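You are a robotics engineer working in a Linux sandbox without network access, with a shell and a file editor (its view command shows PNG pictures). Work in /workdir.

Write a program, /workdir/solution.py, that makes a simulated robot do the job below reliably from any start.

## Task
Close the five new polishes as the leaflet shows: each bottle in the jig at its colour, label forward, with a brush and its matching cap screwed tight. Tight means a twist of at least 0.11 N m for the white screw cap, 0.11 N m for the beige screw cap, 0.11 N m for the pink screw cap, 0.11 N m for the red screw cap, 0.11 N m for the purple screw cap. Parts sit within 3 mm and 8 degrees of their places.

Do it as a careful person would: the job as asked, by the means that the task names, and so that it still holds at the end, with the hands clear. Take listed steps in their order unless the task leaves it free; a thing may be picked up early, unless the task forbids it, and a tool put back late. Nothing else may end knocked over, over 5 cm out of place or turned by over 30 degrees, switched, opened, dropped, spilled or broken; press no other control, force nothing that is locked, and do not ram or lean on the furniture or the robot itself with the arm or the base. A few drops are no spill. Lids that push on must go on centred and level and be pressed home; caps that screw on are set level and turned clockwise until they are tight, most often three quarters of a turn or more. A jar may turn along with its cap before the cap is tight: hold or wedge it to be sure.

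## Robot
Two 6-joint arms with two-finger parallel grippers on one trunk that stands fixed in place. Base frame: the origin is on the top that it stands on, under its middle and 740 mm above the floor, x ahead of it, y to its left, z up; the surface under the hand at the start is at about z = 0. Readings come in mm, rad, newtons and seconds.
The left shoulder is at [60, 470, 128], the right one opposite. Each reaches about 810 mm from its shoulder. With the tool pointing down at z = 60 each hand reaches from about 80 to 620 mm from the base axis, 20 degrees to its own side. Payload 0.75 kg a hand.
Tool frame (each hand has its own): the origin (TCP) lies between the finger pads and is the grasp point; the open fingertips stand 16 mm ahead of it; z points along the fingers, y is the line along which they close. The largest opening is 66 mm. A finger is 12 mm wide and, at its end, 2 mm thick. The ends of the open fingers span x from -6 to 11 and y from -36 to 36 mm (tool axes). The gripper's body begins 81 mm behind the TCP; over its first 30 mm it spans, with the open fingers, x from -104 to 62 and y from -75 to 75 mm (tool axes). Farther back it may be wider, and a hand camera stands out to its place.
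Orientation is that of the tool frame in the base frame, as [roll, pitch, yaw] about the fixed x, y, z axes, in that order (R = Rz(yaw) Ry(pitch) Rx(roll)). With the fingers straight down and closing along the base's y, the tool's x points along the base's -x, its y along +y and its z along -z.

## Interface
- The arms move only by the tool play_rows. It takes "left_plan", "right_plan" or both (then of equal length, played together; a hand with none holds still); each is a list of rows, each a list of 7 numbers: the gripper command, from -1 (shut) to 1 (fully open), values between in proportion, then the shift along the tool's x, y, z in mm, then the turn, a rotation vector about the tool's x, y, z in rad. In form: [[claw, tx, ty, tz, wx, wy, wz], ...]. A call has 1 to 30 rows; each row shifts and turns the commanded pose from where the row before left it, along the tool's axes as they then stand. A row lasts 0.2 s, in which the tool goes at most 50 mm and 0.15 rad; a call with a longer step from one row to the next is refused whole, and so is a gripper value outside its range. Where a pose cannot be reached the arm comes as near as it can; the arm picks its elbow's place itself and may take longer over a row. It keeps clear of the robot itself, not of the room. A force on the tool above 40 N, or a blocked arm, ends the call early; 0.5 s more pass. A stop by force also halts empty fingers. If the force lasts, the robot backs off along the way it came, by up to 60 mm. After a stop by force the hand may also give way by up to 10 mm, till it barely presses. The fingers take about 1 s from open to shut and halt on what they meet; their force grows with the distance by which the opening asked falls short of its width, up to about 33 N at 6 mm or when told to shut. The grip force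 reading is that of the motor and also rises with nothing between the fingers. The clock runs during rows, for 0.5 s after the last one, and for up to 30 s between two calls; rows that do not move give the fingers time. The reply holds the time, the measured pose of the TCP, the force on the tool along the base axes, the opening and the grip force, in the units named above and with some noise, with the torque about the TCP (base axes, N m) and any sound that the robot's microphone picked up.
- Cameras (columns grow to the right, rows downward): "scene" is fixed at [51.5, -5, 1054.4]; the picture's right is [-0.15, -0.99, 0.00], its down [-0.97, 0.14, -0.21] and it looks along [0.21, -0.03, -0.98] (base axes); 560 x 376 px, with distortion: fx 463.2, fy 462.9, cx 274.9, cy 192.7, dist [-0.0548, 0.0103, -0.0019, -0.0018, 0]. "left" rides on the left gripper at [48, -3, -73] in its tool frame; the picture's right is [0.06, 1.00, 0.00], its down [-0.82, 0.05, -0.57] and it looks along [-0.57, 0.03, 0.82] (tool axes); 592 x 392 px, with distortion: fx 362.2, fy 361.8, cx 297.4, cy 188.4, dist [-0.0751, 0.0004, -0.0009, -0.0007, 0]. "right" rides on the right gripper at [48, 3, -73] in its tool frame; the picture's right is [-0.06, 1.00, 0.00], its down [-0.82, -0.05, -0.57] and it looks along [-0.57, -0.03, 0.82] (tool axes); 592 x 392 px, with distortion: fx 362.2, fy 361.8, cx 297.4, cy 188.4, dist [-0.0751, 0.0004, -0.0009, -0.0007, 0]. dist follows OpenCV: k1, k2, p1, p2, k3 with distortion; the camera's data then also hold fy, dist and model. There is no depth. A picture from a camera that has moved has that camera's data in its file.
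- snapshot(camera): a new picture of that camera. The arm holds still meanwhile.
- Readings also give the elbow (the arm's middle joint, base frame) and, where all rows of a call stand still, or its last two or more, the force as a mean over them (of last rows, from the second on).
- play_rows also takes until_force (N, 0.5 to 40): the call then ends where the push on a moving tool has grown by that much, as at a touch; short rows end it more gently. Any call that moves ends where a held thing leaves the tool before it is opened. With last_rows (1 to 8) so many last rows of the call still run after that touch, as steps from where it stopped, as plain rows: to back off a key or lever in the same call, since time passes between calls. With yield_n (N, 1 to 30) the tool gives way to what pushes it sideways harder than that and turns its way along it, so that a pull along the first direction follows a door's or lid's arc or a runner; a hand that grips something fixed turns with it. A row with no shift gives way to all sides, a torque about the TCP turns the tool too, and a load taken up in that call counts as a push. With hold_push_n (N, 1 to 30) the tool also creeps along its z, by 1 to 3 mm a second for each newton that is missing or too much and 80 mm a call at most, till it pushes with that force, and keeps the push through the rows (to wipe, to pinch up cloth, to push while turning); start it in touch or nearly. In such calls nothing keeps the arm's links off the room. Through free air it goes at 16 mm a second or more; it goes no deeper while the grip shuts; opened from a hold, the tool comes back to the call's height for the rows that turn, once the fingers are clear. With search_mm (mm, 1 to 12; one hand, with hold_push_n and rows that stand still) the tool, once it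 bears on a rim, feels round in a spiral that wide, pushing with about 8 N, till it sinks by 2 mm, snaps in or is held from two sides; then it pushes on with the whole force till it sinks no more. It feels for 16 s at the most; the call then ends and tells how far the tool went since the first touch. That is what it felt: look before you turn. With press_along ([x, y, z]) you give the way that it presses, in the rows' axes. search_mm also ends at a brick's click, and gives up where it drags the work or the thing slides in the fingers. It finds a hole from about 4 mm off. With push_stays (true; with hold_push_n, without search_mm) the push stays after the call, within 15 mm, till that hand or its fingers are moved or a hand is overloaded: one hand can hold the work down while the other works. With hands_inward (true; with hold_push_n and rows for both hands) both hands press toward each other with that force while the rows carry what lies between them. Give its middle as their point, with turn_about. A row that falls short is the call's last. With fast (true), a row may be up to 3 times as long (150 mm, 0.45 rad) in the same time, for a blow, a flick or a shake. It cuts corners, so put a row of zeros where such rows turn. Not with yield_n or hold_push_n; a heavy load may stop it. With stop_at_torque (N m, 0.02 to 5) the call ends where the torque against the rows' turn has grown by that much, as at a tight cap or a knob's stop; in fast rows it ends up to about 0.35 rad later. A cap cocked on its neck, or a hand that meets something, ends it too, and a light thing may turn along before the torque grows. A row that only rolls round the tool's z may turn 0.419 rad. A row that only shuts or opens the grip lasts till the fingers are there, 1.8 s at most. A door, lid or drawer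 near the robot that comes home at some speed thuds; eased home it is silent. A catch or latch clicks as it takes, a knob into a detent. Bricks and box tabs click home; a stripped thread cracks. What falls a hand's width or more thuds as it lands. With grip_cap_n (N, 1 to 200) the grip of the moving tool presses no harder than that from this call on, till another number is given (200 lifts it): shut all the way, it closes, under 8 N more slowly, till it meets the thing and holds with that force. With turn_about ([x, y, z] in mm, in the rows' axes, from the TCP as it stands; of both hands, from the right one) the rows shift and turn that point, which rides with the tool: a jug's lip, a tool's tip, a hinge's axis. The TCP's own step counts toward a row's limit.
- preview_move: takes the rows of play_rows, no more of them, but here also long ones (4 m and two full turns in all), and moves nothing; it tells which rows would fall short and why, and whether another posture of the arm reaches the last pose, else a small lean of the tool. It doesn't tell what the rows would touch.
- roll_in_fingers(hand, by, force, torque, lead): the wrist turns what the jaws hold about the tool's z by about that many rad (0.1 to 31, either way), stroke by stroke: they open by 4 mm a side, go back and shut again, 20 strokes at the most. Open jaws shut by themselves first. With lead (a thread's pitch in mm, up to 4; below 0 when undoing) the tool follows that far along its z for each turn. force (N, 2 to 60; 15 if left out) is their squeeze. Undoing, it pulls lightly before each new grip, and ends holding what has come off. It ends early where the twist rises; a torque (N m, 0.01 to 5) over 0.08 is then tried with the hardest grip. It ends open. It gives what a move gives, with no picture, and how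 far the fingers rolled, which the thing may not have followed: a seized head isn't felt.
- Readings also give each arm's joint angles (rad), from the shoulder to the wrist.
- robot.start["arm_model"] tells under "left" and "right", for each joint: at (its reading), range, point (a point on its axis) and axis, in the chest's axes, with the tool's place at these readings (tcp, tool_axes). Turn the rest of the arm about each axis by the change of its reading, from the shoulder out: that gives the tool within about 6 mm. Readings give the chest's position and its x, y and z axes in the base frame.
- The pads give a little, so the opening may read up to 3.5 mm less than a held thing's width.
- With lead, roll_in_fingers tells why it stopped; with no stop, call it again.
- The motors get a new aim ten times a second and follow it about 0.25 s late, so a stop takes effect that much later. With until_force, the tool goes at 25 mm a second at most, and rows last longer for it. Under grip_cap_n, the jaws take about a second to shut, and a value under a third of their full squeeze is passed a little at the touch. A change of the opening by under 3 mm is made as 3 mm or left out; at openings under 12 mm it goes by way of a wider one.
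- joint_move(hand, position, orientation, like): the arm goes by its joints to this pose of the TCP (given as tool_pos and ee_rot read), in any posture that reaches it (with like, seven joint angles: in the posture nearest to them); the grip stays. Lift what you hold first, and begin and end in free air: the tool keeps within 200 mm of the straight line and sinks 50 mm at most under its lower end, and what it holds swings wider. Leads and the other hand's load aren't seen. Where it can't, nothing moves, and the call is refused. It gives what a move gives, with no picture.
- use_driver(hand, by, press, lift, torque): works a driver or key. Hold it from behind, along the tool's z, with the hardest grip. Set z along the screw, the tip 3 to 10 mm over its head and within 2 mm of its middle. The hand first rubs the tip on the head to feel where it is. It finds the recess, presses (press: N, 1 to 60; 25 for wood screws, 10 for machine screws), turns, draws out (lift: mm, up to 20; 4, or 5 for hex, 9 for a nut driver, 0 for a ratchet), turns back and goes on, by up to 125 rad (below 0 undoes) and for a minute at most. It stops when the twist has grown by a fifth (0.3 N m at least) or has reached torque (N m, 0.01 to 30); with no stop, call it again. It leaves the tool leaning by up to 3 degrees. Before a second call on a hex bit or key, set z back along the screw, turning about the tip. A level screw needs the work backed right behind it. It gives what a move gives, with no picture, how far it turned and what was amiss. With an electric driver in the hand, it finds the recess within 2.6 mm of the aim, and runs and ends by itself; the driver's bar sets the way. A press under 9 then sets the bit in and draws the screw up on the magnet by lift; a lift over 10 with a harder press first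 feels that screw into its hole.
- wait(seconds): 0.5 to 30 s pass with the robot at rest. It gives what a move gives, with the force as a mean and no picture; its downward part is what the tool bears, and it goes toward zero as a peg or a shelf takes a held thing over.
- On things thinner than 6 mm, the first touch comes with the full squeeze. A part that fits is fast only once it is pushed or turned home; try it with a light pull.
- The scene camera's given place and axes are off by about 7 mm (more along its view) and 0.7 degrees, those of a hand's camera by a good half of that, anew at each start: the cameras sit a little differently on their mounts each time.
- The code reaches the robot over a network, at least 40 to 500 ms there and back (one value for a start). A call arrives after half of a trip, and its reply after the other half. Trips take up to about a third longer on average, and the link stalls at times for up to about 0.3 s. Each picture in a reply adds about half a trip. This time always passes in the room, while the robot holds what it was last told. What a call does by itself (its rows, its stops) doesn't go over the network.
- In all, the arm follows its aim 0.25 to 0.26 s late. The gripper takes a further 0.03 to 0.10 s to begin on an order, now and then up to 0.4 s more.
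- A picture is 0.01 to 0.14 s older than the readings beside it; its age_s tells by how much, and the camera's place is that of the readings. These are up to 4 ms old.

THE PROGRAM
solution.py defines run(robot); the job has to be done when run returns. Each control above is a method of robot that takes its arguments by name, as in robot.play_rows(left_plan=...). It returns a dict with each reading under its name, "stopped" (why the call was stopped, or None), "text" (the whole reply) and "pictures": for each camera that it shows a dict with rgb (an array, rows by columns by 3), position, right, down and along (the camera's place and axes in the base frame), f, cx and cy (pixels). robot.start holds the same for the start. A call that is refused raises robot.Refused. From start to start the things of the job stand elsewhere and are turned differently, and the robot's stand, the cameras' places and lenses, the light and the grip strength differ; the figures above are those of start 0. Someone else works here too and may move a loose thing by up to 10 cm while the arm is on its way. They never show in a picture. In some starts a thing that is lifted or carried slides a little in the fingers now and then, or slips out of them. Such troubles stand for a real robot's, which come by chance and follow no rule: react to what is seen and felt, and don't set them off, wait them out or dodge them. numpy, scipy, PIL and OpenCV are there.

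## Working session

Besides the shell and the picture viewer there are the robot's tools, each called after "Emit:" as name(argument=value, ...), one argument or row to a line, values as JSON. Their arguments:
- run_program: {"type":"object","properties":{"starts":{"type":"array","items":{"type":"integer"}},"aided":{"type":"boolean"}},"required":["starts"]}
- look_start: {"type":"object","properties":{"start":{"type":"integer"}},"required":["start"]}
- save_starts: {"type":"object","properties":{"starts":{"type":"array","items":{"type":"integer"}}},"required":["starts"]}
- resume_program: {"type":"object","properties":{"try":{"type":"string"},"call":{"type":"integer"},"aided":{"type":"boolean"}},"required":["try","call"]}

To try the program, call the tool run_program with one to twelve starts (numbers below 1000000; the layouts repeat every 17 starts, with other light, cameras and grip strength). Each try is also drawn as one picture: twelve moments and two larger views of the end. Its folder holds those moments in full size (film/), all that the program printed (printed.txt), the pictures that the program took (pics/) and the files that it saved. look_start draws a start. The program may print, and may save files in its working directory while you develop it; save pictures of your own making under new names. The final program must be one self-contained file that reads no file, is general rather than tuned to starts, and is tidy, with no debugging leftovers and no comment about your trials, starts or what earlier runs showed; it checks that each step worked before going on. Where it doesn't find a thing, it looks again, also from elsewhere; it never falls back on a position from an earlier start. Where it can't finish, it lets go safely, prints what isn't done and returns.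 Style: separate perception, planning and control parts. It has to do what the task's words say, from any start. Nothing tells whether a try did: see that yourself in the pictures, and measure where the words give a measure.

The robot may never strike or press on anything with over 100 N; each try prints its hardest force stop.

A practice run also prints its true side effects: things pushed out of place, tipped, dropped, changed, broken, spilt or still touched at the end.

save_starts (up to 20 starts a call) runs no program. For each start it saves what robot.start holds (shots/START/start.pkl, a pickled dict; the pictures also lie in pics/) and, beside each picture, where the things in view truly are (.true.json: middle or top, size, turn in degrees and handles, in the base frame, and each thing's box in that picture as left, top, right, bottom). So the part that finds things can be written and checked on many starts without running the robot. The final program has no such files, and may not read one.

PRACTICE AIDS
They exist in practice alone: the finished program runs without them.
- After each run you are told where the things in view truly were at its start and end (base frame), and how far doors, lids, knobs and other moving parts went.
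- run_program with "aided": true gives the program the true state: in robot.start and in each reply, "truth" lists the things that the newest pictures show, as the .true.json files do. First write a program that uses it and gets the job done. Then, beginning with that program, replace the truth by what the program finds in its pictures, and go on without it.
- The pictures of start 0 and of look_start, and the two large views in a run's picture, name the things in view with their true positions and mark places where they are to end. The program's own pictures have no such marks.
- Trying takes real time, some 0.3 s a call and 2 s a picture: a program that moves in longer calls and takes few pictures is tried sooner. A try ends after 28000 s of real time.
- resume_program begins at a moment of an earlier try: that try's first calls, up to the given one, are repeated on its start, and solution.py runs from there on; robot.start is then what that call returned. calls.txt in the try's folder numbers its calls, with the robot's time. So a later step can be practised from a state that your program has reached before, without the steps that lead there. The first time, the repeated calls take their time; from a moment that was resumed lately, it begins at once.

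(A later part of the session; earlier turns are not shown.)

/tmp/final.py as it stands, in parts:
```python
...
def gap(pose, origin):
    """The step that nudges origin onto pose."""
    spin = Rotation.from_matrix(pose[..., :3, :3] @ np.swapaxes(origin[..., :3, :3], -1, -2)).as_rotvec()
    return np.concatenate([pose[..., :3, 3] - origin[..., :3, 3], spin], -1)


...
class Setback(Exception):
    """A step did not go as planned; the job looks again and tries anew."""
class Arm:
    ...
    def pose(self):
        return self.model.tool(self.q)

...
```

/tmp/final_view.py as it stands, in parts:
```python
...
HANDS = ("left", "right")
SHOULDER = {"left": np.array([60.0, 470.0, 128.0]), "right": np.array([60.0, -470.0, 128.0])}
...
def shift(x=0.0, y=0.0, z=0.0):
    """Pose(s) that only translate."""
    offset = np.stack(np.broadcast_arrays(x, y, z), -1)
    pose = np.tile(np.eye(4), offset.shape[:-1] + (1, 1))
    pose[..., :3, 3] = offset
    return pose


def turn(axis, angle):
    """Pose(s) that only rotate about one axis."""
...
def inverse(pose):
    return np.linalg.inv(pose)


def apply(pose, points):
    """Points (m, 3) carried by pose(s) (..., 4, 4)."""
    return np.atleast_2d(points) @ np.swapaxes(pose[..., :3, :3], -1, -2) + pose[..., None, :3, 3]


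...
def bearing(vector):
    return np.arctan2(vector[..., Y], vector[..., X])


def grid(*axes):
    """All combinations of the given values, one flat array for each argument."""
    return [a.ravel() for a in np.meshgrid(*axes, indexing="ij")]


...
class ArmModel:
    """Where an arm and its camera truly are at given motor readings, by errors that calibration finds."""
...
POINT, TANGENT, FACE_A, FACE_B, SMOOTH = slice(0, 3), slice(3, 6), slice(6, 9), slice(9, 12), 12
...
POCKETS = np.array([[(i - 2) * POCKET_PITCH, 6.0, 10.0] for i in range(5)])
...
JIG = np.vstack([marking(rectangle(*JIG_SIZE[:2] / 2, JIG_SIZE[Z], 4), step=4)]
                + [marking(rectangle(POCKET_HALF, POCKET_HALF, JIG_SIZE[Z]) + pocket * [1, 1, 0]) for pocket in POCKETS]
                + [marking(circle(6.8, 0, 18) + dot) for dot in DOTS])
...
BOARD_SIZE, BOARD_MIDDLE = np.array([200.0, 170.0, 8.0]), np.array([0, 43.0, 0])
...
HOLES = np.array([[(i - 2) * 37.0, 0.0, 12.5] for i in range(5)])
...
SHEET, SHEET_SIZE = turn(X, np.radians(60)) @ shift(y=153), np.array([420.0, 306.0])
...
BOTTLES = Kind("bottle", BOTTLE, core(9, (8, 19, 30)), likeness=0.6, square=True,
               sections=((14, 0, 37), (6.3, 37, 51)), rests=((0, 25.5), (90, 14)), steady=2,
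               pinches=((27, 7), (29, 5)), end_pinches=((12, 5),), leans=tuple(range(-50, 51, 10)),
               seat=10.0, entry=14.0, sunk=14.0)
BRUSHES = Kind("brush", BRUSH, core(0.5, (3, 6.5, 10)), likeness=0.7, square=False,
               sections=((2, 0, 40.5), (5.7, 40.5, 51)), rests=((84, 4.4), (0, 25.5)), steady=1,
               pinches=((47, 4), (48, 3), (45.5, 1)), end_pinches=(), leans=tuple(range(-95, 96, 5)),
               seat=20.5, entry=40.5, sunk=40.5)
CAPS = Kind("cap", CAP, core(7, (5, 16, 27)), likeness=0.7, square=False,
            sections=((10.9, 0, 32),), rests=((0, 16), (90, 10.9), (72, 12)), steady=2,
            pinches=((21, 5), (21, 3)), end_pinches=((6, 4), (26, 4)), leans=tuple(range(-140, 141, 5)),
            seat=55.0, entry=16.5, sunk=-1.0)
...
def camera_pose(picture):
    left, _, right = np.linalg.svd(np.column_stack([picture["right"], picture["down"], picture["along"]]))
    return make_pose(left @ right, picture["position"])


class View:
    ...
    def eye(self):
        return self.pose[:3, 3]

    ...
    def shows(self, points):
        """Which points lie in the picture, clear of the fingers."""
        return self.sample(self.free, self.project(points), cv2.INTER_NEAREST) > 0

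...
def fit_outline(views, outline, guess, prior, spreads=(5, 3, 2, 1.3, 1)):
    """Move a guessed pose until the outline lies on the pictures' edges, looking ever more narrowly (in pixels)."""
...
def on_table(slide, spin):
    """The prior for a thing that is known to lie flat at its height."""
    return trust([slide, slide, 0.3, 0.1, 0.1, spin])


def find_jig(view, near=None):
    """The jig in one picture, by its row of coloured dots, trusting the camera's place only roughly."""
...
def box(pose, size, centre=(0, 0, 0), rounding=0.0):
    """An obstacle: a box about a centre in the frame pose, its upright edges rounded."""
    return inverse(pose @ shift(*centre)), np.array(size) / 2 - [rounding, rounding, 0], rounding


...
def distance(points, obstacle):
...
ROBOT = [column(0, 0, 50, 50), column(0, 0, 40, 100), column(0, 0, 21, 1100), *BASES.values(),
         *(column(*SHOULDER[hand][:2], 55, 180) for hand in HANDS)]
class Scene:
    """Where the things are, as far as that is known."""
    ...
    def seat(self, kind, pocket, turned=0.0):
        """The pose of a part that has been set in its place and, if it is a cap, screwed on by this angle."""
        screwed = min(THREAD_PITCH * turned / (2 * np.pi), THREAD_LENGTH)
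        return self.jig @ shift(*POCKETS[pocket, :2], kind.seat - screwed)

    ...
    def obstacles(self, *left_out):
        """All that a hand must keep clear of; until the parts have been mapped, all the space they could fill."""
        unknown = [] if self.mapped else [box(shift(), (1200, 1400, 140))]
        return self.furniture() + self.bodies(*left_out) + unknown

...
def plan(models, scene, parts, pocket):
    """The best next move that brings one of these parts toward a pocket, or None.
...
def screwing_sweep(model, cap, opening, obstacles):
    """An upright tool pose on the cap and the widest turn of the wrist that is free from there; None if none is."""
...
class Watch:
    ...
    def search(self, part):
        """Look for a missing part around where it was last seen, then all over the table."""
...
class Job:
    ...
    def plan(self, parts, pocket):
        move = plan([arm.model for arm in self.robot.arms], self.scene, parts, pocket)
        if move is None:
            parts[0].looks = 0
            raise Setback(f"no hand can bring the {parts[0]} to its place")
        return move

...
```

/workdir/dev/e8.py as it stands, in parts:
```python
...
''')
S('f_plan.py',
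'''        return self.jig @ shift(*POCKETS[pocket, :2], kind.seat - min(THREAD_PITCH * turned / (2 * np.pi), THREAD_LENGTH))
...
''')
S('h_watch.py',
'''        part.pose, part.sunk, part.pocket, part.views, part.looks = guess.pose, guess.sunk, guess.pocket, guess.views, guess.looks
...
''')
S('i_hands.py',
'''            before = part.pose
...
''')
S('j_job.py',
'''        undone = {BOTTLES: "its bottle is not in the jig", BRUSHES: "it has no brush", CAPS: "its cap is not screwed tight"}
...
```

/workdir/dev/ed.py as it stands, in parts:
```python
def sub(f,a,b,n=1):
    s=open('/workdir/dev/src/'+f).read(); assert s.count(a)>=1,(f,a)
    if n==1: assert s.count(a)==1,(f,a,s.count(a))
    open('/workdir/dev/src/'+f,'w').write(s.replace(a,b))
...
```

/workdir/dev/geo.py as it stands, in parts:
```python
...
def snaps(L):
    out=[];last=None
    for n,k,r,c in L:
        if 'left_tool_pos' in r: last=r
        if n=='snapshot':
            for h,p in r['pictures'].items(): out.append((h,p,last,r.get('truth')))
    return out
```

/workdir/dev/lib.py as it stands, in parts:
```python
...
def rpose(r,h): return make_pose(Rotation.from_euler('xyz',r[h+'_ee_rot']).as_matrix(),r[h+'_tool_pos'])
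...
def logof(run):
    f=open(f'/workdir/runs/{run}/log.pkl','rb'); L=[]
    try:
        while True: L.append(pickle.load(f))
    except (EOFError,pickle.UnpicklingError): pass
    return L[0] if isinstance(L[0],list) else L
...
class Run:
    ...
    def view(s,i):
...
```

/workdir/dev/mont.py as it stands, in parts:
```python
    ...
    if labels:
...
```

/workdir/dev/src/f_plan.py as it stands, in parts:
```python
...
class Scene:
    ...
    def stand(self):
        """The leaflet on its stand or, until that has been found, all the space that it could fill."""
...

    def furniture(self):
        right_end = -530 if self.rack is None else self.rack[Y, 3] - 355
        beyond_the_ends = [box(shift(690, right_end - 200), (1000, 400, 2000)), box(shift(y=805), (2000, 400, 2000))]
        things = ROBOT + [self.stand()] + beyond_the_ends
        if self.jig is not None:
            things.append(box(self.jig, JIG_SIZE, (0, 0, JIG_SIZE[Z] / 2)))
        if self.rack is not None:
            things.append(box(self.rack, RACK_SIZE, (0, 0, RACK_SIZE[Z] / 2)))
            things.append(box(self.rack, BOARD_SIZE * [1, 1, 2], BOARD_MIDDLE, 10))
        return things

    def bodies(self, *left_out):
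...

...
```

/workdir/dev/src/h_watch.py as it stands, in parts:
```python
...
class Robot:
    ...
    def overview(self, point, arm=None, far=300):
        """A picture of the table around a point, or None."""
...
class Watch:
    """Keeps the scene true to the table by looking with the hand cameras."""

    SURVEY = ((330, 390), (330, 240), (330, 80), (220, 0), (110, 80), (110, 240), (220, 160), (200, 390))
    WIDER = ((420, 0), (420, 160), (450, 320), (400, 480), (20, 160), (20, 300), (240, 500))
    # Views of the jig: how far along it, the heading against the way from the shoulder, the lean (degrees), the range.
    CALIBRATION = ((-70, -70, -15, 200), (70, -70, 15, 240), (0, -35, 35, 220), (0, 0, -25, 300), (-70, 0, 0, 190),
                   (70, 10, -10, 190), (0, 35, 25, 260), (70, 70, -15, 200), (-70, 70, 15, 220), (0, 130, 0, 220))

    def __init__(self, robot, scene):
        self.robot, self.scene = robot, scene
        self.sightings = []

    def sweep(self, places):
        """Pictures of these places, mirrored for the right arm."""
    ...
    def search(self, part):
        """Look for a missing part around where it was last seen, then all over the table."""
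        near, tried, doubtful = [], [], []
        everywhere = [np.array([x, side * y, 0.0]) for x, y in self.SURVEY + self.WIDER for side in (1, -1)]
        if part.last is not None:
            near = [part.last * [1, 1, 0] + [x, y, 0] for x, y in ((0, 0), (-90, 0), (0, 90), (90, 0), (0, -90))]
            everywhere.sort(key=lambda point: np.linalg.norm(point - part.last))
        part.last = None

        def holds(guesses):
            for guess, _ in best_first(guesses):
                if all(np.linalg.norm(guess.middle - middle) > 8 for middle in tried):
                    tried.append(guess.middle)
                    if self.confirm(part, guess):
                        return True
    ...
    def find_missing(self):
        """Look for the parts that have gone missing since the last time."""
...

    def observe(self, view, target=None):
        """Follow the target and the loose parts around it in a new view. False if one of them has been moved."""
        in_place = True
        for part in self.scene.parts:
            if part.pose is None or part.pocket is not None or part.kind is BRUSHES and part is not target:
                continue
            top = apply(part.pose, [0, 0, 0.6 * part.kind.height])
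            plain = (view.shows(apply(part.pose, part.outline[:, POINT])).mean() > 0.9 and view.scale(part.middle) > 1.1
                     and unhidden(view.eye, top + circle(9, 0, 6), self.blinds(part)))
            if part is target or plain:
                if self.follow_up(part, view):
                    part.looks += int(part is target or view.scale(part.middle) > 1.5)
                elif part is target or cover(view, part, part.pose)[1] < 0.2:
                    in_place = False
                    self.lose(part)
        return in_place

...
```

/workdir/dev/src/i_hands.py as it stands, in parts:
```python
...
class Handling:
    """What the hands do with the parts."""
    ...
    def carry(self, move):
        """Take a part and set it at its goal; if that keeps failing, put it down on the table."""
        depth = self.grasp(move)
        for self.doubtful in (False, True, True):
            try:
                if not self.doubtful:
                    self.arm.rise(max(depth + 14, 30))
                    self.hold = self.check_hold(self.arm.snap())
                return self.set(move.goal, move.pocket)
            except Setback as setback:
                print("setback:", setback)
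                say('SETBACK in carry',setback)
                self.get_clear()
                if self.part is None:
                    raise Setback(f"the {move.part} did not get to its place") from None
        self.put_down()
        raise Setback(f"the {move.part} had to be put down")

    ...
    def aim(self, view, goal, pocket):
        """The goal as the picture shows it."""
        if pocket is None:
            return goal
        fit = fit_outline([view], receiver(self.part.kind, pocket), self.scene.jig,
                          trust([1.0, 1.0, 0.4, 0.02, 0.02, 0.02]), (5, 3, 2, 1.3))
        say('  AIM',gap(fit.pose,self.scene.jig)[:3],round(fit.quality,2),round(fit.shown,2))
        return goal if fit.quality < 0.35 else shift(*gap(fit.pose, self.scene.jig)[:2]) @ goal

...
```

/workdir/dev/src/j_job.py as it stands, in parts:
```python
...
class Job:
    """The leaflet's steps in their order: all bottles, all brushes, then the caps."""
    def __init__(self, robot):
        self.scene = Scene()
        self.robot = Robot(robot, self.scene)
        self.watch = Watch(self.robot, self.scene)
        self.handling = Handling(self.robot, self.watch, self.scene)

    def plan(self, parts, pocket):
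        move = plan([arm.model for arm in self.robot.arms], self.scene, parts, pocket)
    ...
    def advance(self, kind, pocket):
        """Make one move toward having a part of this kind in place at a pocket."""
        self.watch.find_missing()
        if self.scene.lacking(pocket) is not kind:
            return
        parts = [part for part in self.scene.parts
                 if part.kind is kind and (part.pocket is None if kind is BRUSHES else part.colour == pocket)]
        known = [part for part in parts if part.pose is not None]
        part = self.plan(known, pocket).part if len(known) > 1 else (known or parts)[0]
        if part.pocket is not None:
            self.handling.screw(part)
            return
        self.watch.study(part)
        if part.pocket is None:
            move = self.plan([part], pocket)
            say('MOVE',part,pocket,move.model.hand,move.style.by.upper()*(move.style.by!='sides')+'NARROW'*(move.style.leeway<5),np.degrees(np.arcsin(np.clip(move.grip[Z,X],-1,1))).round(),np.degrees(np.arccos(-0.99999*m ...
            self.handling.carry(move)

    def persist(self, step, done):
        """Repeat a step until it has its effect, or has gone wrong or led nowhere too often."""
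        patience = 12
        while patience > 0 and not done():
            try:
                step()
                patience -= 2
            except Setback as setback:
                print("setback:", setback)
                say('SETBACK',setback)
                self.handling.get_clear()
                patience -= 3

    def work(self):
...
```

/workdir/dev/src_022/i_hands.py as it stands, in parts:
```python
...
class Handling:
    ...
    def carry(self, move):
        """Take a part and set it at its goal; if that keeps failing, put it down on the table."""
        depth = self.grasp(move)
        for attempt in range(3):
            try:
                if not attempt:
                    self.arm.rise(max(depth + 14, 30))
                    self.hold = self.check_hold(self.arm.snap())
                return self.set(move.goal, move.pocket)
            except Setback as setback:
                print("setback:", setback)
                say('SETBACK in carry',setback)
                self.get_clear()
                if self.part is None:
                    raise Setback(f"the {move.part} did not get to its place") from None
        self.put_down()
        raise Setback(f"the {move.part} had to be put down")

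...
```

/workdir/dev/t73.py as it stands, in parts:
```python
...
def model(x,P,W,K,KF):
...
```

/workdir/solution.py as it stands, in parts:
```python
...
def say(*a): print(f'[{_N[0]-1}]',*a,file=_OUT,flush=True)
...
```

```bash
cd /workdir/dev && cat > t111.py <<'E'
# synthetic layouts: can every kind be set at every pocket, and every cap be screwed?
from lib import *
import lib
lib.say=lambda *a:None
R0=logof('030_start204')[0][2]
M={h:ArmModel(h,inverse(rpose(R0,h))@camera_pose(R0['pictures'][h])) for h in HANDS}
rng=np.random.default_rng(int(sys.argv[1])); n=0
BASE=[(300,0),(250,50),(300,100),(250,100),(300,-50),(200,0),(250,0),(250,-50),(200,50),(300,50),(350,0)]
def layout():
    while True:
        b=np.array(BASE[rng.integers(len(BASE))],float); sc=Scene(); sc.mapped=True
        sc.leaflet=shift(b[0]+rng.uniform(135,180),b[1]+rng.uniform(-60,65))@turn(Z,np.radians(-90+rng.uniform(-7,7)))
        sc.rack=shift(b[0]+53,b[1]-268)@turn(Z,-np.pi/2)@turn(Z,np.pi)
        if apply(sc.rack,BOARD_MIDDLE)[0,0]>sc.rack[0,3]: sc.rack=sc.rack@turn(Z,np.pi)
        r=60*np.sqrt(rng.random()); a=rng.uniform(0,6.28)
        jig=shift(b[0]+r*np.cos(a),b[1]+r*np.sin(a))@turn(Z,rng.uniform(-np.pi,np.pi))
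        pts=apply(jig,np.column_stack(grid(np.linspace(-135,135,19),[-36,0,36],[3,24])))
        obs=ROBOT+[box(sc.leaflet@SHEET,(*SHEET_SIZE,200),(0,0,-100)),box(sc.rack,BOARD_SIZE*[1,1,2],BOARD_MIDDLE),box(shift(b[0]+10,b[1]+268),(140,190,16))]
        if min(distance(pts,o).min() for o in obs)>4:
            sc.jig=jig; sc.no_room=[box(shift(b[0]+10,b[1]+268),(140,190,16))]; return sc,b
for n in range(int(sys.argv[2])):
    sc,b=layout(); out=[]; t=time.time()
    for kind,hand,parts in ((BOTTLES,'left',sc.bottles),(BRUSHES,'right',sc.brushes),(CAPS,'right',sc.caps)):
        row=[]
        for pocket in np.argsort(-np.linalg.norm(apply(sc.jig,POCKETS)-SHOULDER[hand],axis=1)):
            p=parts[pocket]; p.oriented=True
            if kind is BRUSHES: p.pose,p.sunk=sc.rack@shift(*HOLES[pocket]),BRUSHES.sunk
            elif kind is BOTTLES: p.pose=shift(b[0]+rng.uniform(-30,40),b[1]+268+rng.uniform(-60,60),8)@turn(Z,rng.uniform(0,6.28))
            else: p.pose=shift(b[0]-20,b[1]-268,8+10.9)@turn(Z,rng.uniform(0,6.28))@turn(Y,np.pi/2)@inverse(CAPS.middle)
            s=''
            for step in range(4):
                m=plan(list(M.values()),sc,[p],pocket)
                if m is None: s+='NONE'; break
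                s+=f'{m.model.hand[0]}{m.worth:.1f}'
                if m.pocket is not None: break
                p.pose,p.sunk=m.goal,-1.
            else: s+='LOOP'
            p.pose,p.pocket,p.sunk=sc.seat(kind,pocket),pocket,kind.sunk
            if kind is CAPS:
                span=max(screwing_sweep(mm,p.pose,CAPS.width+11,sc.obstacles(p))[1] for mm in M.values()); s+=f'/{span:.1f}'+'SPAN'*int(span<.5); p.pose=shift(z=-6)@p.pose
            row.append(s)
        out.append(' '.join(row))
    print(b,sc.jig[:2,3].round(),round(np.degrees(bearing(sc.jig[:3,X]))),sc.leaflet[:2,3].round(),'|',' | '.join(out),round(time.time()-t),flush=True)
E
export OMP_NUM_THREADS=1 OPENBLAS_NUM_THREADS=1; (timeout 560 python t111.py 1 40 > /tmp/s1.txt 2>&1 &) ; timeout 560 python t111.py 2 40 > /tmp/s2.txt 2>&1; sleep 3; wc -l /tmp/s1.txt /tmp/s2.txt; head -6 /tmp/s1.txt | cut -c1-260; echo; grep -h "NONE\|LOOP\|SPAN\|Error" /tmp/s1.txt /tmp/s2.txt | cut -c1-260
```

```text
   38 /tmp/s1.txt
   40 /tmp/s2.txt
   78 total
[200.   0.] [170.  16.] 118 [378. -42.] | l2.9 l3.0 l3.0 l3.0 l3.0 | r2.5 r2.9 r2.9 r2.9 r2.9 | r2.5/5.6 r1.9/5.6 r2.0/5.6 r2.1/5.6 r2.3/5.6 5
[200.  50.] [216.  24.] 3 [364.  97.] | l3.0 l3.0 l3.0 l3.0 l3.0 | r2.7 r2.9 r2.9 r2.9 r2.9 | r2.2/5.6 r1.9/5.6 r2.0/5.6 r2.5l2.5/5.6 r2.5/4.1 10
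[200.   0.] [177.   3.] 142 [364.  41.] | l2.9 l3.0 l3.0 l3.0 l3.0 | r2.9 r2.9 r2.9 r2.9 r2.9 | r2.5/4.5 r2.5/4.4 r2.5r2.5/5.6 r1.9/5.6 r2.5/5.6 11
[300. 100.] [287.  86.] -43 [435.  73.] | l3.0 l3.0 l3.0 l3.0 l3.0 | r2.1 r2.4 r2.5 r2.5 r2.6 | r2.0/5.6 r2.5l2.5/5.6 l2.5/5.6 r2.5/5.6 r2.5l2.5/5.6 17
[250.   0.] [216.  12.] -48 [411.  45.] | l2.8 l3.0 l3.0 l3.0 l3.0 | r2.6 r2.9 r2.9 r2.9 r2.9 | r2.5/5.6 r2.1/5.6 r2.5r2.5/5.6 r2.5/5.6 r2.2/5.6 12
[200.  50.] [180.  66.] -97 [373.   6.] | l3.0 l3.0 l3.0 l2.7 l3.0 | r2.1 r2.5 r2.9 r2.9 r2.9 | r2.5/5.6 r2.5/5.6 r2.2/5.6 r2.5/5.6 r2.2/5.6 4

[350.   0.] [373.  19.] -23 [525.  62.] | l2.5 l2.9 l3.0 l3.0 l3.0 | r2.4 r2.5 r2.5 r2.5 r2.5 | r2.5/0.0SPAN r2.5/0.0SPAN r2.5l2.5/5.6 r2.5/5.6 r2.5/5.6 6
[350.   0.] [403.   4.] -73 [487. -23.] | l2.6 l2.6 l2.8 l3.0 l3.0 | r2.1 r2.4 r2.5 r2.8 r2.9 | r2.5/5.6 r2.5l2.5/5.6 r2.5/0.0SPAN r2.0/5.6 r2.1/5.6 9
```

```bash
cd /workdir/dev && cat > t112.py <<'E'
from lib import *
import lib,re
lib.say=lambda *a:None
rows=[]
for d in sorted(glob.glob('/workdir/runs/0[23][7890]_*')):
    kind=None
    for l in open(d+'/out.txt'):
        m=re.search(r'\] MOVE (?:\w+ )?(bottle|brush|cap)',l)
        if m: kind=m.group(1)
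        m=re.search(r'AIM \[.*\] (\S+) (\S+)',l)
        if m: rows.append((kind,float(m.group(1)),float(m.group(2))))
for k in ('bottle','brush','cap'):
    a=np.array([r[1:] for r in rows if r[0]==k]); print(k,len(a),'shown>.3',(a[:,1]>.3).mean().round(2),'quality pct',np.percentile(a[a[:,1]>.3,0],[0,0.5,2,10,50]))
for run in sys.argv[1:]:
    R=Run(run); res=[]
    for i in R.snaps[36:]:
        v=R.view(i)
        if v.shows(apply(R.jig,JIG[:,POINT])).mean()>0.6 and v.eye[Z]>150:
            f=find_jig(v,R.jig)
            if f:
                g=fit_outline([v],JIG,R.jig,on_table(5,3),(4,2,1.3))
                res.append(f'{i}:{f.quality:.2f}/{np.abs(apply(f.pose,POCKETS)-apply(R.jig,POCKETS))[:,:2].max():.1f}/{np.abs(apply(g.pose,POCKETS)-apply(R.jig,POCKETS))[:,:2].max():.1f}')
            else: res.append(f'{i}:-({fit_outline([v],JIG,R.jig,on_table(5,3),(4,2,1.3)).quality:.2f})')
    print(run,' '.join(res))
E
python t112.py 030_start204 030_start208 030_start213 030_start214
```

```text
bottle 680 shown>.3 0.54 quality pct [0.55 0.58 0.6  0.64 0.69]
brush 678 shown>.3 0.78 quality pct [0.51 0.54 0.61 0.69 0.78]
cap 648 shown>.3 0.41 quality pct [0.3  0.31 0.33 0.38 0.52]
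030_start204 79:0.74/0.9/0.7 162:0.69/0.1/0.1 205:0.64/0.3/0.4 208:0.63/0.2/0.3 245:0.74/0.0/0.2 248:0.62/0.2/0.5 281:0.72/0.1/0.1 831:0.61/0.2/0.1 903:-(0.58)
030_start208 149:-(0.71) 171:0.66/0.3/0.5 173:0.63/0.2/0.4 186:0.71/0.4/0.4 206:-(0.69) 208:-(0.66) 223:0.72/0.2/0.1 226:-(0.53) 244:0.64/0.2/0.2 259:0.69/0.2/0.2 262:-(0.54) 280:-(0.58) 282:-(0.61) 294:0.61/0.2/0.3 323:0.75/0.2/0.5 526:0.69/0.4/0.3 542:0.76/1.9/2.5 657:0.64/0.4/0.2 870:0.65/0.5/0.6
030_start213 79:0.76/4.5/1.8 158:0.67/2.8/0.3 236:0.72/0.2/0.2 258:0.63/0.4/0.3 274:0.70/0.4/0.4 385:0.65/0.1/0.1 387:0.64/0.4/0.4 409:0.66/0.2/0.2 457:-(0.65) 495:0.73/0.1/0.1 500:-(0.67) 526:0.70/0.1/0.1 542:0.71/0.3/0.2 547:-(0.67) 864:0.65/0.4/0.4 973:-(0.60)
030_start214 131:-(0.68) 214:0.64/0.4/0.3 251:0.71/0.2/0.2 254:0.60/0.3/0.3 299:-(0.65) 343:-(0.61) 349:-(0.66) 819:0.60/1.0/1.0 900:0.69/0.2/0.6 942:0.60/0.1/0.1
```

```bash
cd /workdir/dev && cp -r src src_030 && cat > e9.py <<'E'
from ed import *
sub('h_watch.py','''    WIDER = ((420, 0), (420, 160), (450, 320), (400, 480), (20, 160), (20, 300), (240, 500))
''','''    WIDER = ((420, 0), (420, 160), (450, 320), (400, 480), (20, 160), (20, 300), (240, 500))
    AROUND = np.array([(0, 0, 0), (-90, 0, 0), (0, 90, 0), (90, 0, 0), (0, -90, 0)])
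''')
sub('h_watch.py','''            near = [part.last * [1, 1, 0] + [x, y, 0] for x, y in ((0, 0), (-90, 0), (0, 90), (90, 0), (0, -90))]
''','''            near = part.last * [1, 1, 0] + self.AROUND
''')
sub('h_watch.py','''    def observe(self, view, target=None):
''','''    def follow_jig(self):
        """Look whether the jig has been shifted and, if so, measure it anew; what is set in it has gone along."""
        scene = self.scene
        views = filter(None, (self.robot.overview(point) for point in scene.jig[:3, 3] + self.AROUND))
        found = next(filter(None, (find_jig(view, scene.jig) for view in views)), None)
        say('  JIG',found and (gap(found.pose,scene.jig)*[1,1,1,57,57,57],round(found.quality,2)))
        if found and np.abs(apply(found.pose, POCKETS) - apply(scene.jig, POCKETS))[:, :2].max() > 5:
            guess = shift(*found.pose[:2, 3]) @ turn(Z, bearing(found.pose[:3, X]))
            views = [self.robot.overview(point, far=240) for point in apply(guess, POCKETS[::2])]
            fit = fit_outline([view for view in views if view], JIG, guess, on_table(5, 3))
            say('  JIG ANEW',fit.pose[:3,3],np.degrees(bearing(fit.pose[:3,X])),round(fit.quality,2),sum(map(bool,views)))
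            if fit.quality > 0.5:
                for part in scene.parts:
                    if part.pocket is not None:
                        part.pose = fit.pose @ inverse(scene.jig) @ part.pose
                scene.jig = fit.pose

    def observe(self, view, target=None):
''')
sub('i_hands.py','''        return goal if fit.quality < 0.35 else''','''        if fit.shown > 0.3 and fit.quality < 0.2:
            raise Setback(f"the place for the {self.part} is not where it was")
        return goal if fit.quality < 0.35 else''')
sub('i_hands.py','''        for self.doubtful in (False, True, True):
            try:
''','''        for attempt in range(3):
            self.doubtful = attempt > 0
            try:
''')
sub('j_job.py','''        self.handling = Handling(self.robot, self.watch, self.scene)
''','''        self.handling = Handling(self.robot, self.watch, self.scene)
        self.set_back = False       # whether a step has failed since the jig was last looked at
''')
sub('j_job.py','''        self.watch.find_missing()
''','''        if self.set_back:
            self.set_back = False
            self.watch.follow_jig()
        self.watch.find_missing()
''')
sub('j_job.py','''                patience -= 3
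''','''                self.set_back = True
                patience -= 3
''')
sub('f_plan.py','''    def furniture(self):
''','''    def furniture(self):
        """The robot, the things that stay where they are, and the space beyond the ends of the surveyed table."""
''')
E
cat ed.py; python e9.py; cat > exp9.py <<'E'


import os as _os
_START=int(_os.getcwd().split('start')[-1])
if _START>=300000:
    _rng=np.random.default_rng(_START); _WHEN=[int(3*(_START%5)+_rng.integers(0,3)),0]
    _plan0=Job.plan
    def _plan(J,parts,pocket):
        sc=J.scene
        if _WHEN[1]==0 and sum(p.pocket is not None for p in sc.parts)>=_WHEN[0]:
            _WHEN[1]=1; obs=ROBOT+[sc.stand(),box(sc.rack,BOARD_SIZE*[1,1,2],BOARD_MIDDLE)]+sc.no_room+sc.bodies(*[p for p in sc.parts if p.pocket is not None])
            for _ in range(2000):
                r=_rng.uniform(25,100); a=_rng.uniform(0,6.28)
                new=shift(r*np.cos(a),r*np.sin(a))@sc.jig@turn(Z,_rng.uniform(-.2,.2))
                pts=apply(new,np.column_stack(grid(np.linspace(-135,135,19),[-36,0,36],[3,24])))
                if min(distance(pts,o).min() for o in obs)>2: break
            say('SHIFT',sc.jig[:3,3],np.degrees(bearing(sc.jig[:3,X])),'believed',new[:3,3],np.degrees(bearing(new[:3,X])),parts[0])
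            for p in sc.parts:
                if p.pocket is not None: p.pose=new@inverse(sc.jig)@p.pose
            sc.jig=new
        return _plan0(J,parts,pocket)
    Job.plan=_plan
E
python final.py /tmp/f.py; sh build.sh; cat exp9.py >> ../solution.py; python -c "compile(open('/workdir/solution.py').read(),'s','exec')"
```

```text
def sub(f,a,b,n=1):
    s=open('/workdir/dev/src/'+f).read(); assert s.count(a)>=1,(f,a)
    if n==1: assert s.count(a)==1,(f,a,s.count(a))
    open('/workdir/dev/src/'+f,'w').write(s.replace(a,b))
def between(f,a,b,new):
    s=open('/workdir/dev/src/'+f).read(); assert s.count(a)==1,(f,a,s.count(a)); i=s.index(a); j=len(s) if b is None else s.index(b,i)
    open('/workdir/dev/src/'+f,'w').write(s[:i]+new+s[j:])
2252 lines; longest 120
[]
2316 ../solution.py
```

Emit:
run_program(
  starts=[300000,300001,300002,300003,300004,300007,300008,300009],
  aided=true,
)

```text
start 300000: the program ran to its end; ended at 1893 s after 1035 calls; force stops 0; side effects: none; picture: runs/031_start300000/film.png
truly, at the start (base frame, mm): capping jig middle [300.0, 0.0, 12.0], turned -90.0 degrees; square white bottle middle [273.0, 267.0, 34.0], turned -80.0 degrees; polish brush middle [353.0, -194.0, 38.0], turned -90.0 degrees; square beige bottle middle [355.0, 219.0, 34.0], turned -80.0 degrees; polish brush middle [353.0, -231.0, 38.0], turned -90.0 degrees; square pink bottle middle [262.0, 329.0, 34.0], turned -80.0 degrees; polish brush middle [353.0, -268.0, 38.0], turned -90.0 degrees; square red bottle middle [319.0, 296.0, 34.0], turned 64.0 degrees; polish brush middle [353.0, -305.0, 38.0], turned -90.0 degrees; square purple bottle middle [284.0, 206.0, 34.0], turned -80.0 degrees; polish brush middle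 [353.0, -342.0, 38.0], turned -90.0 degrees; white screw cap middle [195.0, -306.0, 11.0], turned -176.0 degrees; beige screw cap middle [214.0, -179.0, 16.0], turned 169.0 degrees; pink screw cap middle [187.0, -362.0, 11.0], turned -67.0 degrees; red screw cap middle [276.0, -178.0, 19.0], turned 51.0 degrees; purple screw cap middle [305.0, -232.0, 19.0], turned -74.0 degrees
truly, at the end (base frame, mm): capping jig middle [300.0, 0.0, 12.0], turned -90.0 degrees; square white bottle middle [306.0, 108.0, 36.0], turned -92.0 degrees; polish brush middle [306.0, -108.0, 45.0], turned 144.0 degrees; square beige bottle middle [306.0, 54.0, 36.0], turned -92.0 degrees; square pink bottle middle [306.0, 0.0, 36.0], turned -91.0 degrees; square red bottle middle [306.0, -54.0, 36.0], turned -92.0 degrees; polish brush middle [306.0, -54.0, 45.0], turned -2.0 degrees; square purple bottle middle [306.0, -108.0, 36.0], turned -92.0 degrees; white screw cap middle [306.0, 108.0, 65.0], turned 77.0 degrees; beige screw cap middle [306.0, 54.0, 65.0], turned -101.0 degrees; pink screw cap middle [306.0, 0.0, 65.0], turned 39.0 degrees; red screw cap middle [306.0, -54.0, 65.0], turned 159.0 degrees; purple screw cap middle [306.0, -108.0, 65.0], turned 159.0 degrees; cap board middle [308.0, -269.0, 27.0], turned -91.0 degrees; bottle board middle [309.0, 274.0, 4.0], turned -80.0 degrees
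setback: the purple bottle does not go in
setback: the purple bottle does not go in
setback: the purple bottle does not go in
setback: the purple bottle had to be put down
setback: the beige cap does not go in
white polish: closed
beige polish: closed
pink polish: closed
red polish: closed
purple polish: closed

start 300001: the program ran to its end; ended at 1740 s after 1014 calls; force stops 0; side effects: none; picture: runs/031_start300001/film.png
truly, at the start (base frame, mm): capping jig middle [250.0, 50.0, 12.0], turned -90.0 degrees; square white bottle middle [232.0, 323.0, 34.0], turned -92.0 degrees; polish brush middle [303.0, -144.0, 38.0], turned -90.0 degrees; square beige bottle middle [302.0, 258.0, 34.0], turned -92.0 degrees; polish brush middle [303.0, -181.0, 38.0], turned -90.0 degrees; square pink bottle middle [238.0, 367.0, 34.0], turned 98.0 degrees; polish brush middle [303.0, -218.0, 38.0], turned -90.0 degrees; square red bottle middle [304.0, 320.0, 34.0], turned -92.0 degrees; polish brush middle [303.0, -255.0, 38.0], turned -90.0 degrees; square purple bottle middle [230.0, 261.0, 34.0], turned -92.0 degrees; polish brush middle [303.0, -292.0, 38.0], turned -90.0 degrees; white screw cap middle [195.0, -240.0, 19.0], turned -80.0 degrees; beige screw cap middle [124.0, -100.0, 11.0], turned 166.0 degrees; pink screw cap middle [194.0, -386.0, 11.0], turned -122.0 degrees; red screw cap middle [180.0, -173.0, 19.0], turned -135.0 degrees; purple screw cap middle [272.0, -224.0, 19.0], turned -86.0 degrees
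truly, at the end (base frame, mm): capping jig middle [250.0, 50.0, 12.0], turned -90.0 degrees; square white bottle middle [256.0, 158.0, 36.0], turned -92.0 degrees; square beige bottle middle [256.0, 104.0, 36.0], turned -92.0 degrees; square pink bottle middle [256.0, 50.0, 36.0], turned -92.0 degrees; polish brush middle [256.0, -4.0, 45.0], turned -17.0 degrees; square red bottle middle [256.0, -4.0, 36.0], turned -92.0 degrees; polish brush middle [256.0, 50.0, 45.0], turned -169.0 degrees; square purple bottle middle [256.0, -58.0, 36.0], turned -92.0 degrees; white screw cap middle [256.0, 158.0, 65.0], turned -153.0 degrees; beige screw cap middle [256.0, 104.0, 65.0], turned 172.0 degrees; pink screw cap middle [256.0, 50.0, 65.0], turned -168.0 degrees; red screw cap middle [256.0, -4.0, 65.0], turned 145.0 degrees; purple screw cap middle [256.0, -58.0, 65.0], turned 138.0 degrees; bottle board middle [268.0, 322.0, 4.0], turned -92.0 degrees; cap board middle [258.0, -220.0, 27.0], turned -90.0 degrees; swatch display leaflet middle [359.0, -840.0, 153.0], turned -90.0 degrees
setback: the place for the beige bottle is not where it was
setback: the place for the beige bottle is not where it was
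setback: the place for the beige bottle is not where it was
setback: the beige bottle had to be put down
setback: the hand does not get down to the beige bottle
white polish: closed
beige polish: closed
pink polish: closed
red polish: closed
purple polish: closed

start 300002: the program ran to its end; ended at 1625 s after 969 calls; force stops 0; side effects: none; picture: runs/031_start300002/film.png
truly, at the start (base frame, mm): capping jig middle [250.0, 50.0, 12.0], turned -90.0 degrees; square white bottle middle [227.0, 316.0, 34.0], turned -91.0 degrees; polish brush middle [303.0, -144.0, 38.0], turned -90.0 degrees; square beige bottle middle [293.0, 265.0, 34.0], turned -101.0 degrees; polish brush middle [303.0, -181.0, 38.0], turned -90.0 degrees; square pink bottle middle [228.0, 378.0, 34.0], turned -91.0 degrees; polish brush middle [303.0, -218.0, 38.0], turned -90.0 degrees; square red bottle middle [299.0, 315.0, 34.0], turned -91.0 degrees; polish brush middle [303.0, -255.0, 38.0], turned -90.0 degrees; square purple bottle middle [226.0, 254.0, 34.0], turned -91.0 degrees; polish brush middle [303.0, -292.0, 38.0], turned -90.0 degrees; white screw cap middle [191.0, -243.0, 19.0], turned 75.0 degrees; beige screw cap middle [233.0, -127.0, 19.0], turned 147.0 degrees; pink screw cap middle [202.0, -389.0, 11.0], turned -124.0 degrees; red screw cap middle [86.0, -78.0, 11.0], turned -39.0 degrees; purple screw cap middle [220.0, -200.0, 19.0], turned -121.0 degrees
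truly, at the end (base frame, mm): capping jig middle [250.0, 50.0, 12.0], turned -90.0 degrees; square white bottle middle [256.0, 158.0, 36.0], turned -92.0 degrees; square beige bottle middle [256.0, 104.0, 36.0], turned -92.0 degrees; square pink bottle middle [256.0, 50.0, 36.0], turned -92.0 degrees; square red bottle middle [256.0, -4.0, 36.0], turned -91.0 degrees; square purple bottle middle [256.0, -58.0, 36.0], turned -92.0 degrees; white screw cap middle [256.0, 158.0, 65.0], turned -81.0 degrees; beige screw cap middle [256.0, 104.0, 65.0], turned 132.0 degrees; pink screw cap middle [256.0, 50.0, 65.0], turned -65.0 degrees; red screw cap middle [256.0, -4.0, 65.0], turned 82.0 degrees; purple screw cap middle [256.0, -58.0, 65.0], turned 148.0 degrees; bottle board middle [263.0, 316.0, 4.0], turned -91.0 degrees; cap board middle [258.0, -220.0, 27.0], turned -91.0 degrees; polish batch leaflet middle [488.0, 101.0, 133.0], turned -95.0 degrees; swatch display leaflet middle [359.0, -840.0, 153.0], turned -90.0 degrees
setback: the place for the brush is not where it was
setback: the place for the brush is not where it was
setback: the place for the brush is not where it was
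setback: the brush had to be put down
white polish: closed
beige polish: closed
pink polish: closed
red polish: closed
purple polish: closed

start 300003: the program ran to its end; ended at 1922 s after 1048 calls; force stops 0; side effects: none; picture: runs/031_start300003/film.png
truly, at the start (base frame, mm): capping jig middle [217.0, 18.0, 12.0], turned 9.0 degrees; square white bottle middle [227.0, 304.0, 34.0], turned 82.0 degrees; polish brush middle [303.0, -144.0, 38.0], turned -90.0 degrees; square beige bottle middle [306.0, 281.0, 34.0], turned -60.0 degrees; polish brush middle [303.0, -181.0, 38.0], turned -90.0 degrees; square pink bottle middle [268.0, 367.0, 34.0], turned -83.0 degrees; polish brush middle [303.0, -218.0, 38.0], turned -90.0 degrees; square red bottle middle [289.0, 326.0, 34.0], turned -86.0 degrees; polish brush middle [303.0, -255.0, 38.0], turned -90.0 degrees; square purple bottle middle [222.0, 258.0, 34.0], turned -86.0 degrees; polish brush middle [303.0, -292.0, 38.0], turned -90.0 degrees; white screw cap middle [37.0, -104.0, 11.0], turned 177.0 degrees; beige screw cap middle [216.0, -133.0, 19.0], turned -53.0 degrees; pink screw cap middle [180.0, -305.0, 19.0], turned 49.0 degrees; red screw cap middle [73.0, -130.0, 11.0], turned 176.0 degrees; purple screw cap middle [240.0, -218.0, 24.0], turned -90.0 degrees
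truly, at the end (base frame, mm): capping jig middle [217.0, 18.0, 12.0], turned 9.0 degrees; square white bottle middle [109.0, 7.0, 36.0], turned 7.0 degrees; square beige bottle middle [163.0, 15.0, 36.0], turned 7.0 degrees; square pink bottle middle [216.0, 24.0, 36.0], turned 7.0 degrees; square red bottle middle [269.0, 33.0, 36.0], turned 7.0 degrees; square purple bottle middle [323.0, 41.0, 36.0], turned 8.0 degrees; white screw cap middle [109.0, 7.0, 65.0], turned -43.0 degrees; beige screw cap middle [163.0, 15.0, 65.0], turned -42.0 degrees; pink screw cap middle [216.0, 24.0, 65.0], turned -52.0 degrees; red screw cap middle [269.0, 33.0, 65.0], turned 49.0 degrees; purple screw cap middle [323.0, 41.0, 65.0], turned 80.0 degrees; bottle board middle [253.0, 323.0, 4.0], turned -86.0 degrees; cap board middle [257.0, -221.0, 27.0], turned -90.0 degrees
setback: the place for the purple cap is not where it was
setback: the place for the purple cap is not where it was
setback: the place for the purple cap is not where it was
setback: the purple cap had to be put down
setback: something was moved near the white cap
white polish: closed
beige polish: closed
pink polish: closed
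red polish: closed
purple polish: closed

start 300004: the program ran to its end; ended at 1630 s after 929 calls; force stops 0; side effects: none; picture: runs/031_start300004/film.png
truly, at the start (base frame, mm): capping jig middle [300.0, 100.0, 12.0], turned -90.0 degrees; square white bottle middle [272.0, 367.0, 34.0], turned -127.0 degrees; polish brush middle [353.0, -94.0, 38.0], turned -90.0 degrees; square beige bottle middle [357.0, 323.0, 34.0], turned 8.0 degrees; polish brush middle [353.0, -131.0, 38.0], turned -90.0 degrees; square pink bottle middle [305.0, 431.0, 34.0], turned 148.0 degrees; polish brush middle [353.0, -168.0, 38.0], turned -90.0 degrees; square red bottle middle [357.0, 372.0, 34.0], turned -93.0 degrees; polish brush middle [353.0, -205.0, 38.0], turned -90.0 degrees; square purple bottle middle [282.0, 314.0, 34.0], turned -93.0 degrees; polish brush middle [353.0, -242.0, 38.0], turned -90.0 degrees; white screw cap middle [178.0, -321.0, 11.0], turned 63.0 degrees; beige screw cap middle [277.0, -99.0, 19.0], turned -46.0 degrees; pink screw cap middle [266.0, -250.0, 19.0], turned -149.0 degrees; red screw cap middle [87.0, -27.0, 11.0], turned -109.0 degrees; purple screw cap middle [266.0, -172.0, 19.0], turned 49.0 degrees
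truly, at the end (base frame, mm): capping jig middle [300.0, 100.0, 12.0], turned -90.0 degrees; square white bottle middle [306.0, 209.0, 36.0], turned -90.0 degrees; square beige bottle middle [306.0, 154.0, 36.0], turned -92.0 degrees; square pink bottle middle [306.0, 100.0, 36.0], turned -92.0 degrees; square red bottle middle [306.0, 46.0, 36.0], turned -92.0 degrees; square purple bottle middle [305.0, -7.0, 36.0], turned -90.0 degrees; white screw cap middle [306.0, 209.0, 65.0], turned -126.0 degrees; beige screw cap middle [306.0, 154.0, 65.0], turned -162.0 degrees; pink screw cap middle [306.0, 100.0, 65.0], turned 175.0 degrees; red screw cap middle [306.0, 46.0, 65.0], turned -170.0 degrees; purple screw cap middle [305.0, -7.0, 65.0], turned 163.0 degrees; bottle board middle [321.0, 374.0, 4.0], turned -93.0 degrees; cap board middle [309.0, -168.0, 27.0], turned -90.0 degrees; swatch display leaflet middle [409.0, -790.0, 153.0], turned -90.0 degrees
setback: the place for the purple cap is not where it was
setback: the place for the purple cap is not where it was
setback: the place for the purple cap is not where it was
setback: the purple cap had to be put down
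white polish: closed
beige polish: closed
pink polish: closed
red polish: closed
purple polish: closed

start 300007: the program ran to its end; ended at 1707 s after 996 calls; force stops 0; side effects: none; picture: runs/031_start300007/film.png
truly, at the start (base frame, mm): capping jig middle [250.0, 50.0, 12.0], turned -90.0 degrees; square white bottle middle [224.0, 318.0, 34.0], turned -90.0 degrees; polish brush middle [303.0, -144.0, 38.0], turned -90.0 degrees; square beige bottle middle [307.0, 253.0, 34.0], turned -38.0 degrees; polish brush middle [303.0, -181.0, 38.0], turned -90.0 degrees; polish brush middle [303.0, -218.0, 38.0], turned -90.0 degrees; square red bottle middle [298.0, 343.0, 34.0], turned 71.0 degrees; polish brush middle [303.0, -255.0, 38.0], turned -90.0 degrees; square purple bottle middle [224.0, 256.0, 34.0], turned -90.0 degrees; polish brush middle [303.0, -292.0, 38.0], turned -90.0 degrees; white screw cap middle [208.0, -258.0, 24.0], turned -90.0 degrees; beige screw cap middle [52.0, -88.0, 11.0], turned -92.0 degrees; pink screw cap middle [227.0, -374.0, 11.0], turned 132.0 degrees; red screw cap middle [126.0, -171.0, 11.0], turned -151.0 degrees; purple screw cap middle [266.0, -205.0, 19.0], turned 115.0 degrees; cap board middle [260.0, -218.0, 27.0], turned -90.0 degrees
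truly, at the end (base frame, mm): capping jig middle [250.0, 50.0, 12.0], turned -90.0 degrees; square white bottle middle [256.0, 158.0, 36.0], turned -92.0 degrees; square beige bottle middle [256.0, 104.0, 36.0], turned -92.0 degrees; polish brush middle [256.0, -57.0, 45.0], turned 162.0 degrees; square pink bottle middle [256.0, 50.0, 36.0], turned -92.0 degrees; square red bottle middle [256.0, -4.0, 36.0], turned -92.0 degrees; square purple bottle middle [256.0, -58.0, 36.0], turned -92.0 degrees; white screw cap middle [256.0, 158.0, 65.0], turned -53.0 degrees; beige screw cap middle [256.0, 104.0, 65.0], turned -167.0 degrees; pink screw cap middle [256.0, 50.0, 65.0], turned -112.0 degrees; red screw cap middle [256.0, -4.0, 65.0], turned 155.0 degrees; purple screw cap middle [256.0, -58.0, 65.0], turned -76.0 degrees; bottle board middle [260.0, 318.0, 4.0], turned -90.0 degrees; cap board middle [259.0, -218.0, 27.0], turned -90.0 degrees; swatch display leaflet middle [359.0, -840.0, 153.0], turned -90.0 degrees
setback: the place for the brush is not where it was
setback: the place for the brush is not where it was
setback: the brush is not where it was put
setback: the brush did not get to its place
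setback: something was moved near the purple cap
white polish: closed
beige polish: closed
pink polish: closed
red polish: closed
purple polish: closed

start 300008: the program ran to its end; ended at 2057 s after 1012 calls; force stops 0; side effects: none; picture: runs/031_start300008/film.png
truly, at the start (base frame, mm): capping jig middle [324.0, -8.0, 12.0], turned 116.0 degrees; square white bottle middle [274.0, 268.0, 34.0], turned -90.0 degrees; polish brush middle [353.0, -194.0, 38.0], turned -90.0 degrees; square beige bottle middle [346.0, 206.0, 34.0], turned -90.0 degrees; polish brush middle [353.0, -231.0, 38.0], turned -90.0 degrees; polish brush middle [353.0, -268.0, 38.0], turned -90.0 degrees; square red bottle middle [343.0, 286.0, 34.0], turned -141.0 degrees; polish brush middle [353.0, -305.0, 38.0], turned -90.0 degrees; square purple bottle middle [274.0, 206.0, 34.0], turned -90.0 degrees; polish brush middle [353.0, -342.0, 38.0], turned -90.0 degrees; white screw cap middle [180.0, -401.0, 11.0], turned -141.0 degrees; beige screw cap middle [130.0, -178.0, 11.0], turned -83.0 degrees; pink screw cap middle [314.0, -423.0, 11.0], turned 93.0 degrees; red screw cap middle [211.0, -246.0, 15.0], turned 148.0 degrees; purple screw cap middle [267.0, -287.0, 19.0], turned 15.0 degrees; cap board middle [310.0, -268.0, 27.0], turned -90.0 degrees
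truly, at the end (base frame, mm): capping jig middle [324.0, -8.0, 12.0], turned 115.0 degrees; square white bottle middle [365.0, -108.0, 36.0], turned 113.0 degrees; square beige bottle middle [342.0, -60.0, 36.0], turned 113.0 degrees; square pink bottle middle [319.0, -11.0, 36.0], turned 113.0 degrees; square red bottle middle [296.0, 38.0, 36.0], turned 113.0 degrees; square purple bottle middle [273.0, 86.0, 36.0], turned 113.0 degrees; white screw cap middle [365.0, -108.0, 65.0], turned 150.0 degrees; beige screw cap middle [342.0, -60.0, 65.0], turned 109.0 degrees; pink screw cap middle [319.0, -11.0, 65.0], turned 55.0 degrees; red screw cap middle [296.0, 38.0, 65.0], turned 156.0 degrees; purple screw cap middle [273.0, 86.0, 65.0], turned -86.0 degrees; cap board middle [309.0, -269.0, 27.0], turned -90.0 degrees; bottle board middle [310.0, 268.0, 4.0], turned -90.0 degrees
setback: the left arm was stopped: stopped in row 5 (left hand): the held thing left the tool; the commanded pose is now the measured one
setback: the white bottle did not get to its place
setback: the place for the red cap is not where it was
setback: the place for the red cap is not where it was
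setback: the place for the red cap is not where it was
setback: the red cap had to be put down
white polish: closed
beige polish: closed
pink polish: closed
red polish: closed
purple polish: closed

start 300009: the program ran to its end; ended at 1893 s after 1078 calls; force stops 0; side effects: none; picture: runs/031_start300009/film.png
truly, at the start (base frame, mm): capping jig middle [250.0, 50.0, 12.0], turned -90.0 degrees; square white bottle middle [240.0, 303.0, 34.0], turned -145.0 degrees; polish brush middle [305.0, -152.0, 38.0], turned -88.0 degrees; square beige bottle middle [289.0, 258.0, 34.0], turned -89.0 degrees; polish brush middle [307.0, -189.0, 38.0], turned -88.0 degrees; square pink bottle middle [215.0, 380.0, 34.0], turned -89.0 degrees; polish brush middle [308.0, -226.0, 38.0], turned -88.0 degrees; square red bottle middle [266.0, 361.0, 34.0], turned -72.0 degrees; polish brush middle [309.0, -263.0, 38.0], turned -88.0 degrees; square purple bottle middle [217.0, 256.0, 34.0], turned -89.0 degrees; polish brush middle [310.0, -300.0, 38.0], turned -88.0 degrees; white screw cap middle [213.0, -326.0, 19.0], turned -152.0 degrees; beige screw cap middle [242.0, -152.0, 24.0], turned -88.0 degrees; pink screw cap middle [157.0, -246.0, 11.0], turned 142.0 degrees; red screw cap middle [136.0, -77.0, 11.0], turned 99.0 degrees; purple screw cap middle [266.0, -214.0, 19.0], turned 9.0 degrees
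truly, at the end (base frame, mm): capping jig middle [250.0, 50.0, 12.0], turned -90.0 degrees; square white bottle middle [256.0, 158.0, 36.0], turned -93.0 degrees; square beige bottle middle [256.0, 104.0, 36.0], turned -92.0 degrees; square pink bottle middle [256.0, 50.0, 36.0], turned -92.0 degrees; square red bottle middle [256.0, -4.0, 36.0], turned -92.0 degrees; square purple bottle middle [256.0, -58.0, 36.0], turned -89.0 degrees; white screw cap middle [256.0, 158.0, 65.0], turned -110.0 degrees; beige screw cap middle [256.0, 104.0, 65.0], turned 12.0 degrees; pink screw cap middle [256.0, 50.0, 65.0], turned -147.0 degrees; red screw cap middle [256.0, -4.0, 65.0], turned 160.0 degrees; purple screw cap middle [256.0, -58.0, 65.0], turned 130.0 degrees; bottle board middle [252.0, 319.0, 4.0], turned -89.0 degrees; cap board middle [263.0, -230.0, 27.0], turned -89.0 degrees; swatch display leaflet middle [359.0, -840.0, 153.0], turned -90.0 degrees
setback: something was moved near the white cap
setback: the place for the pink cap is not where it was
setback: the place for the pink cap is not where it was
setback: the place for the pink cap is not where it was
setback: the pink cap had to be put down
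white polish: closed
beige polish: closed
pink polish: closed
red polish: closed
purple polish: closed
```

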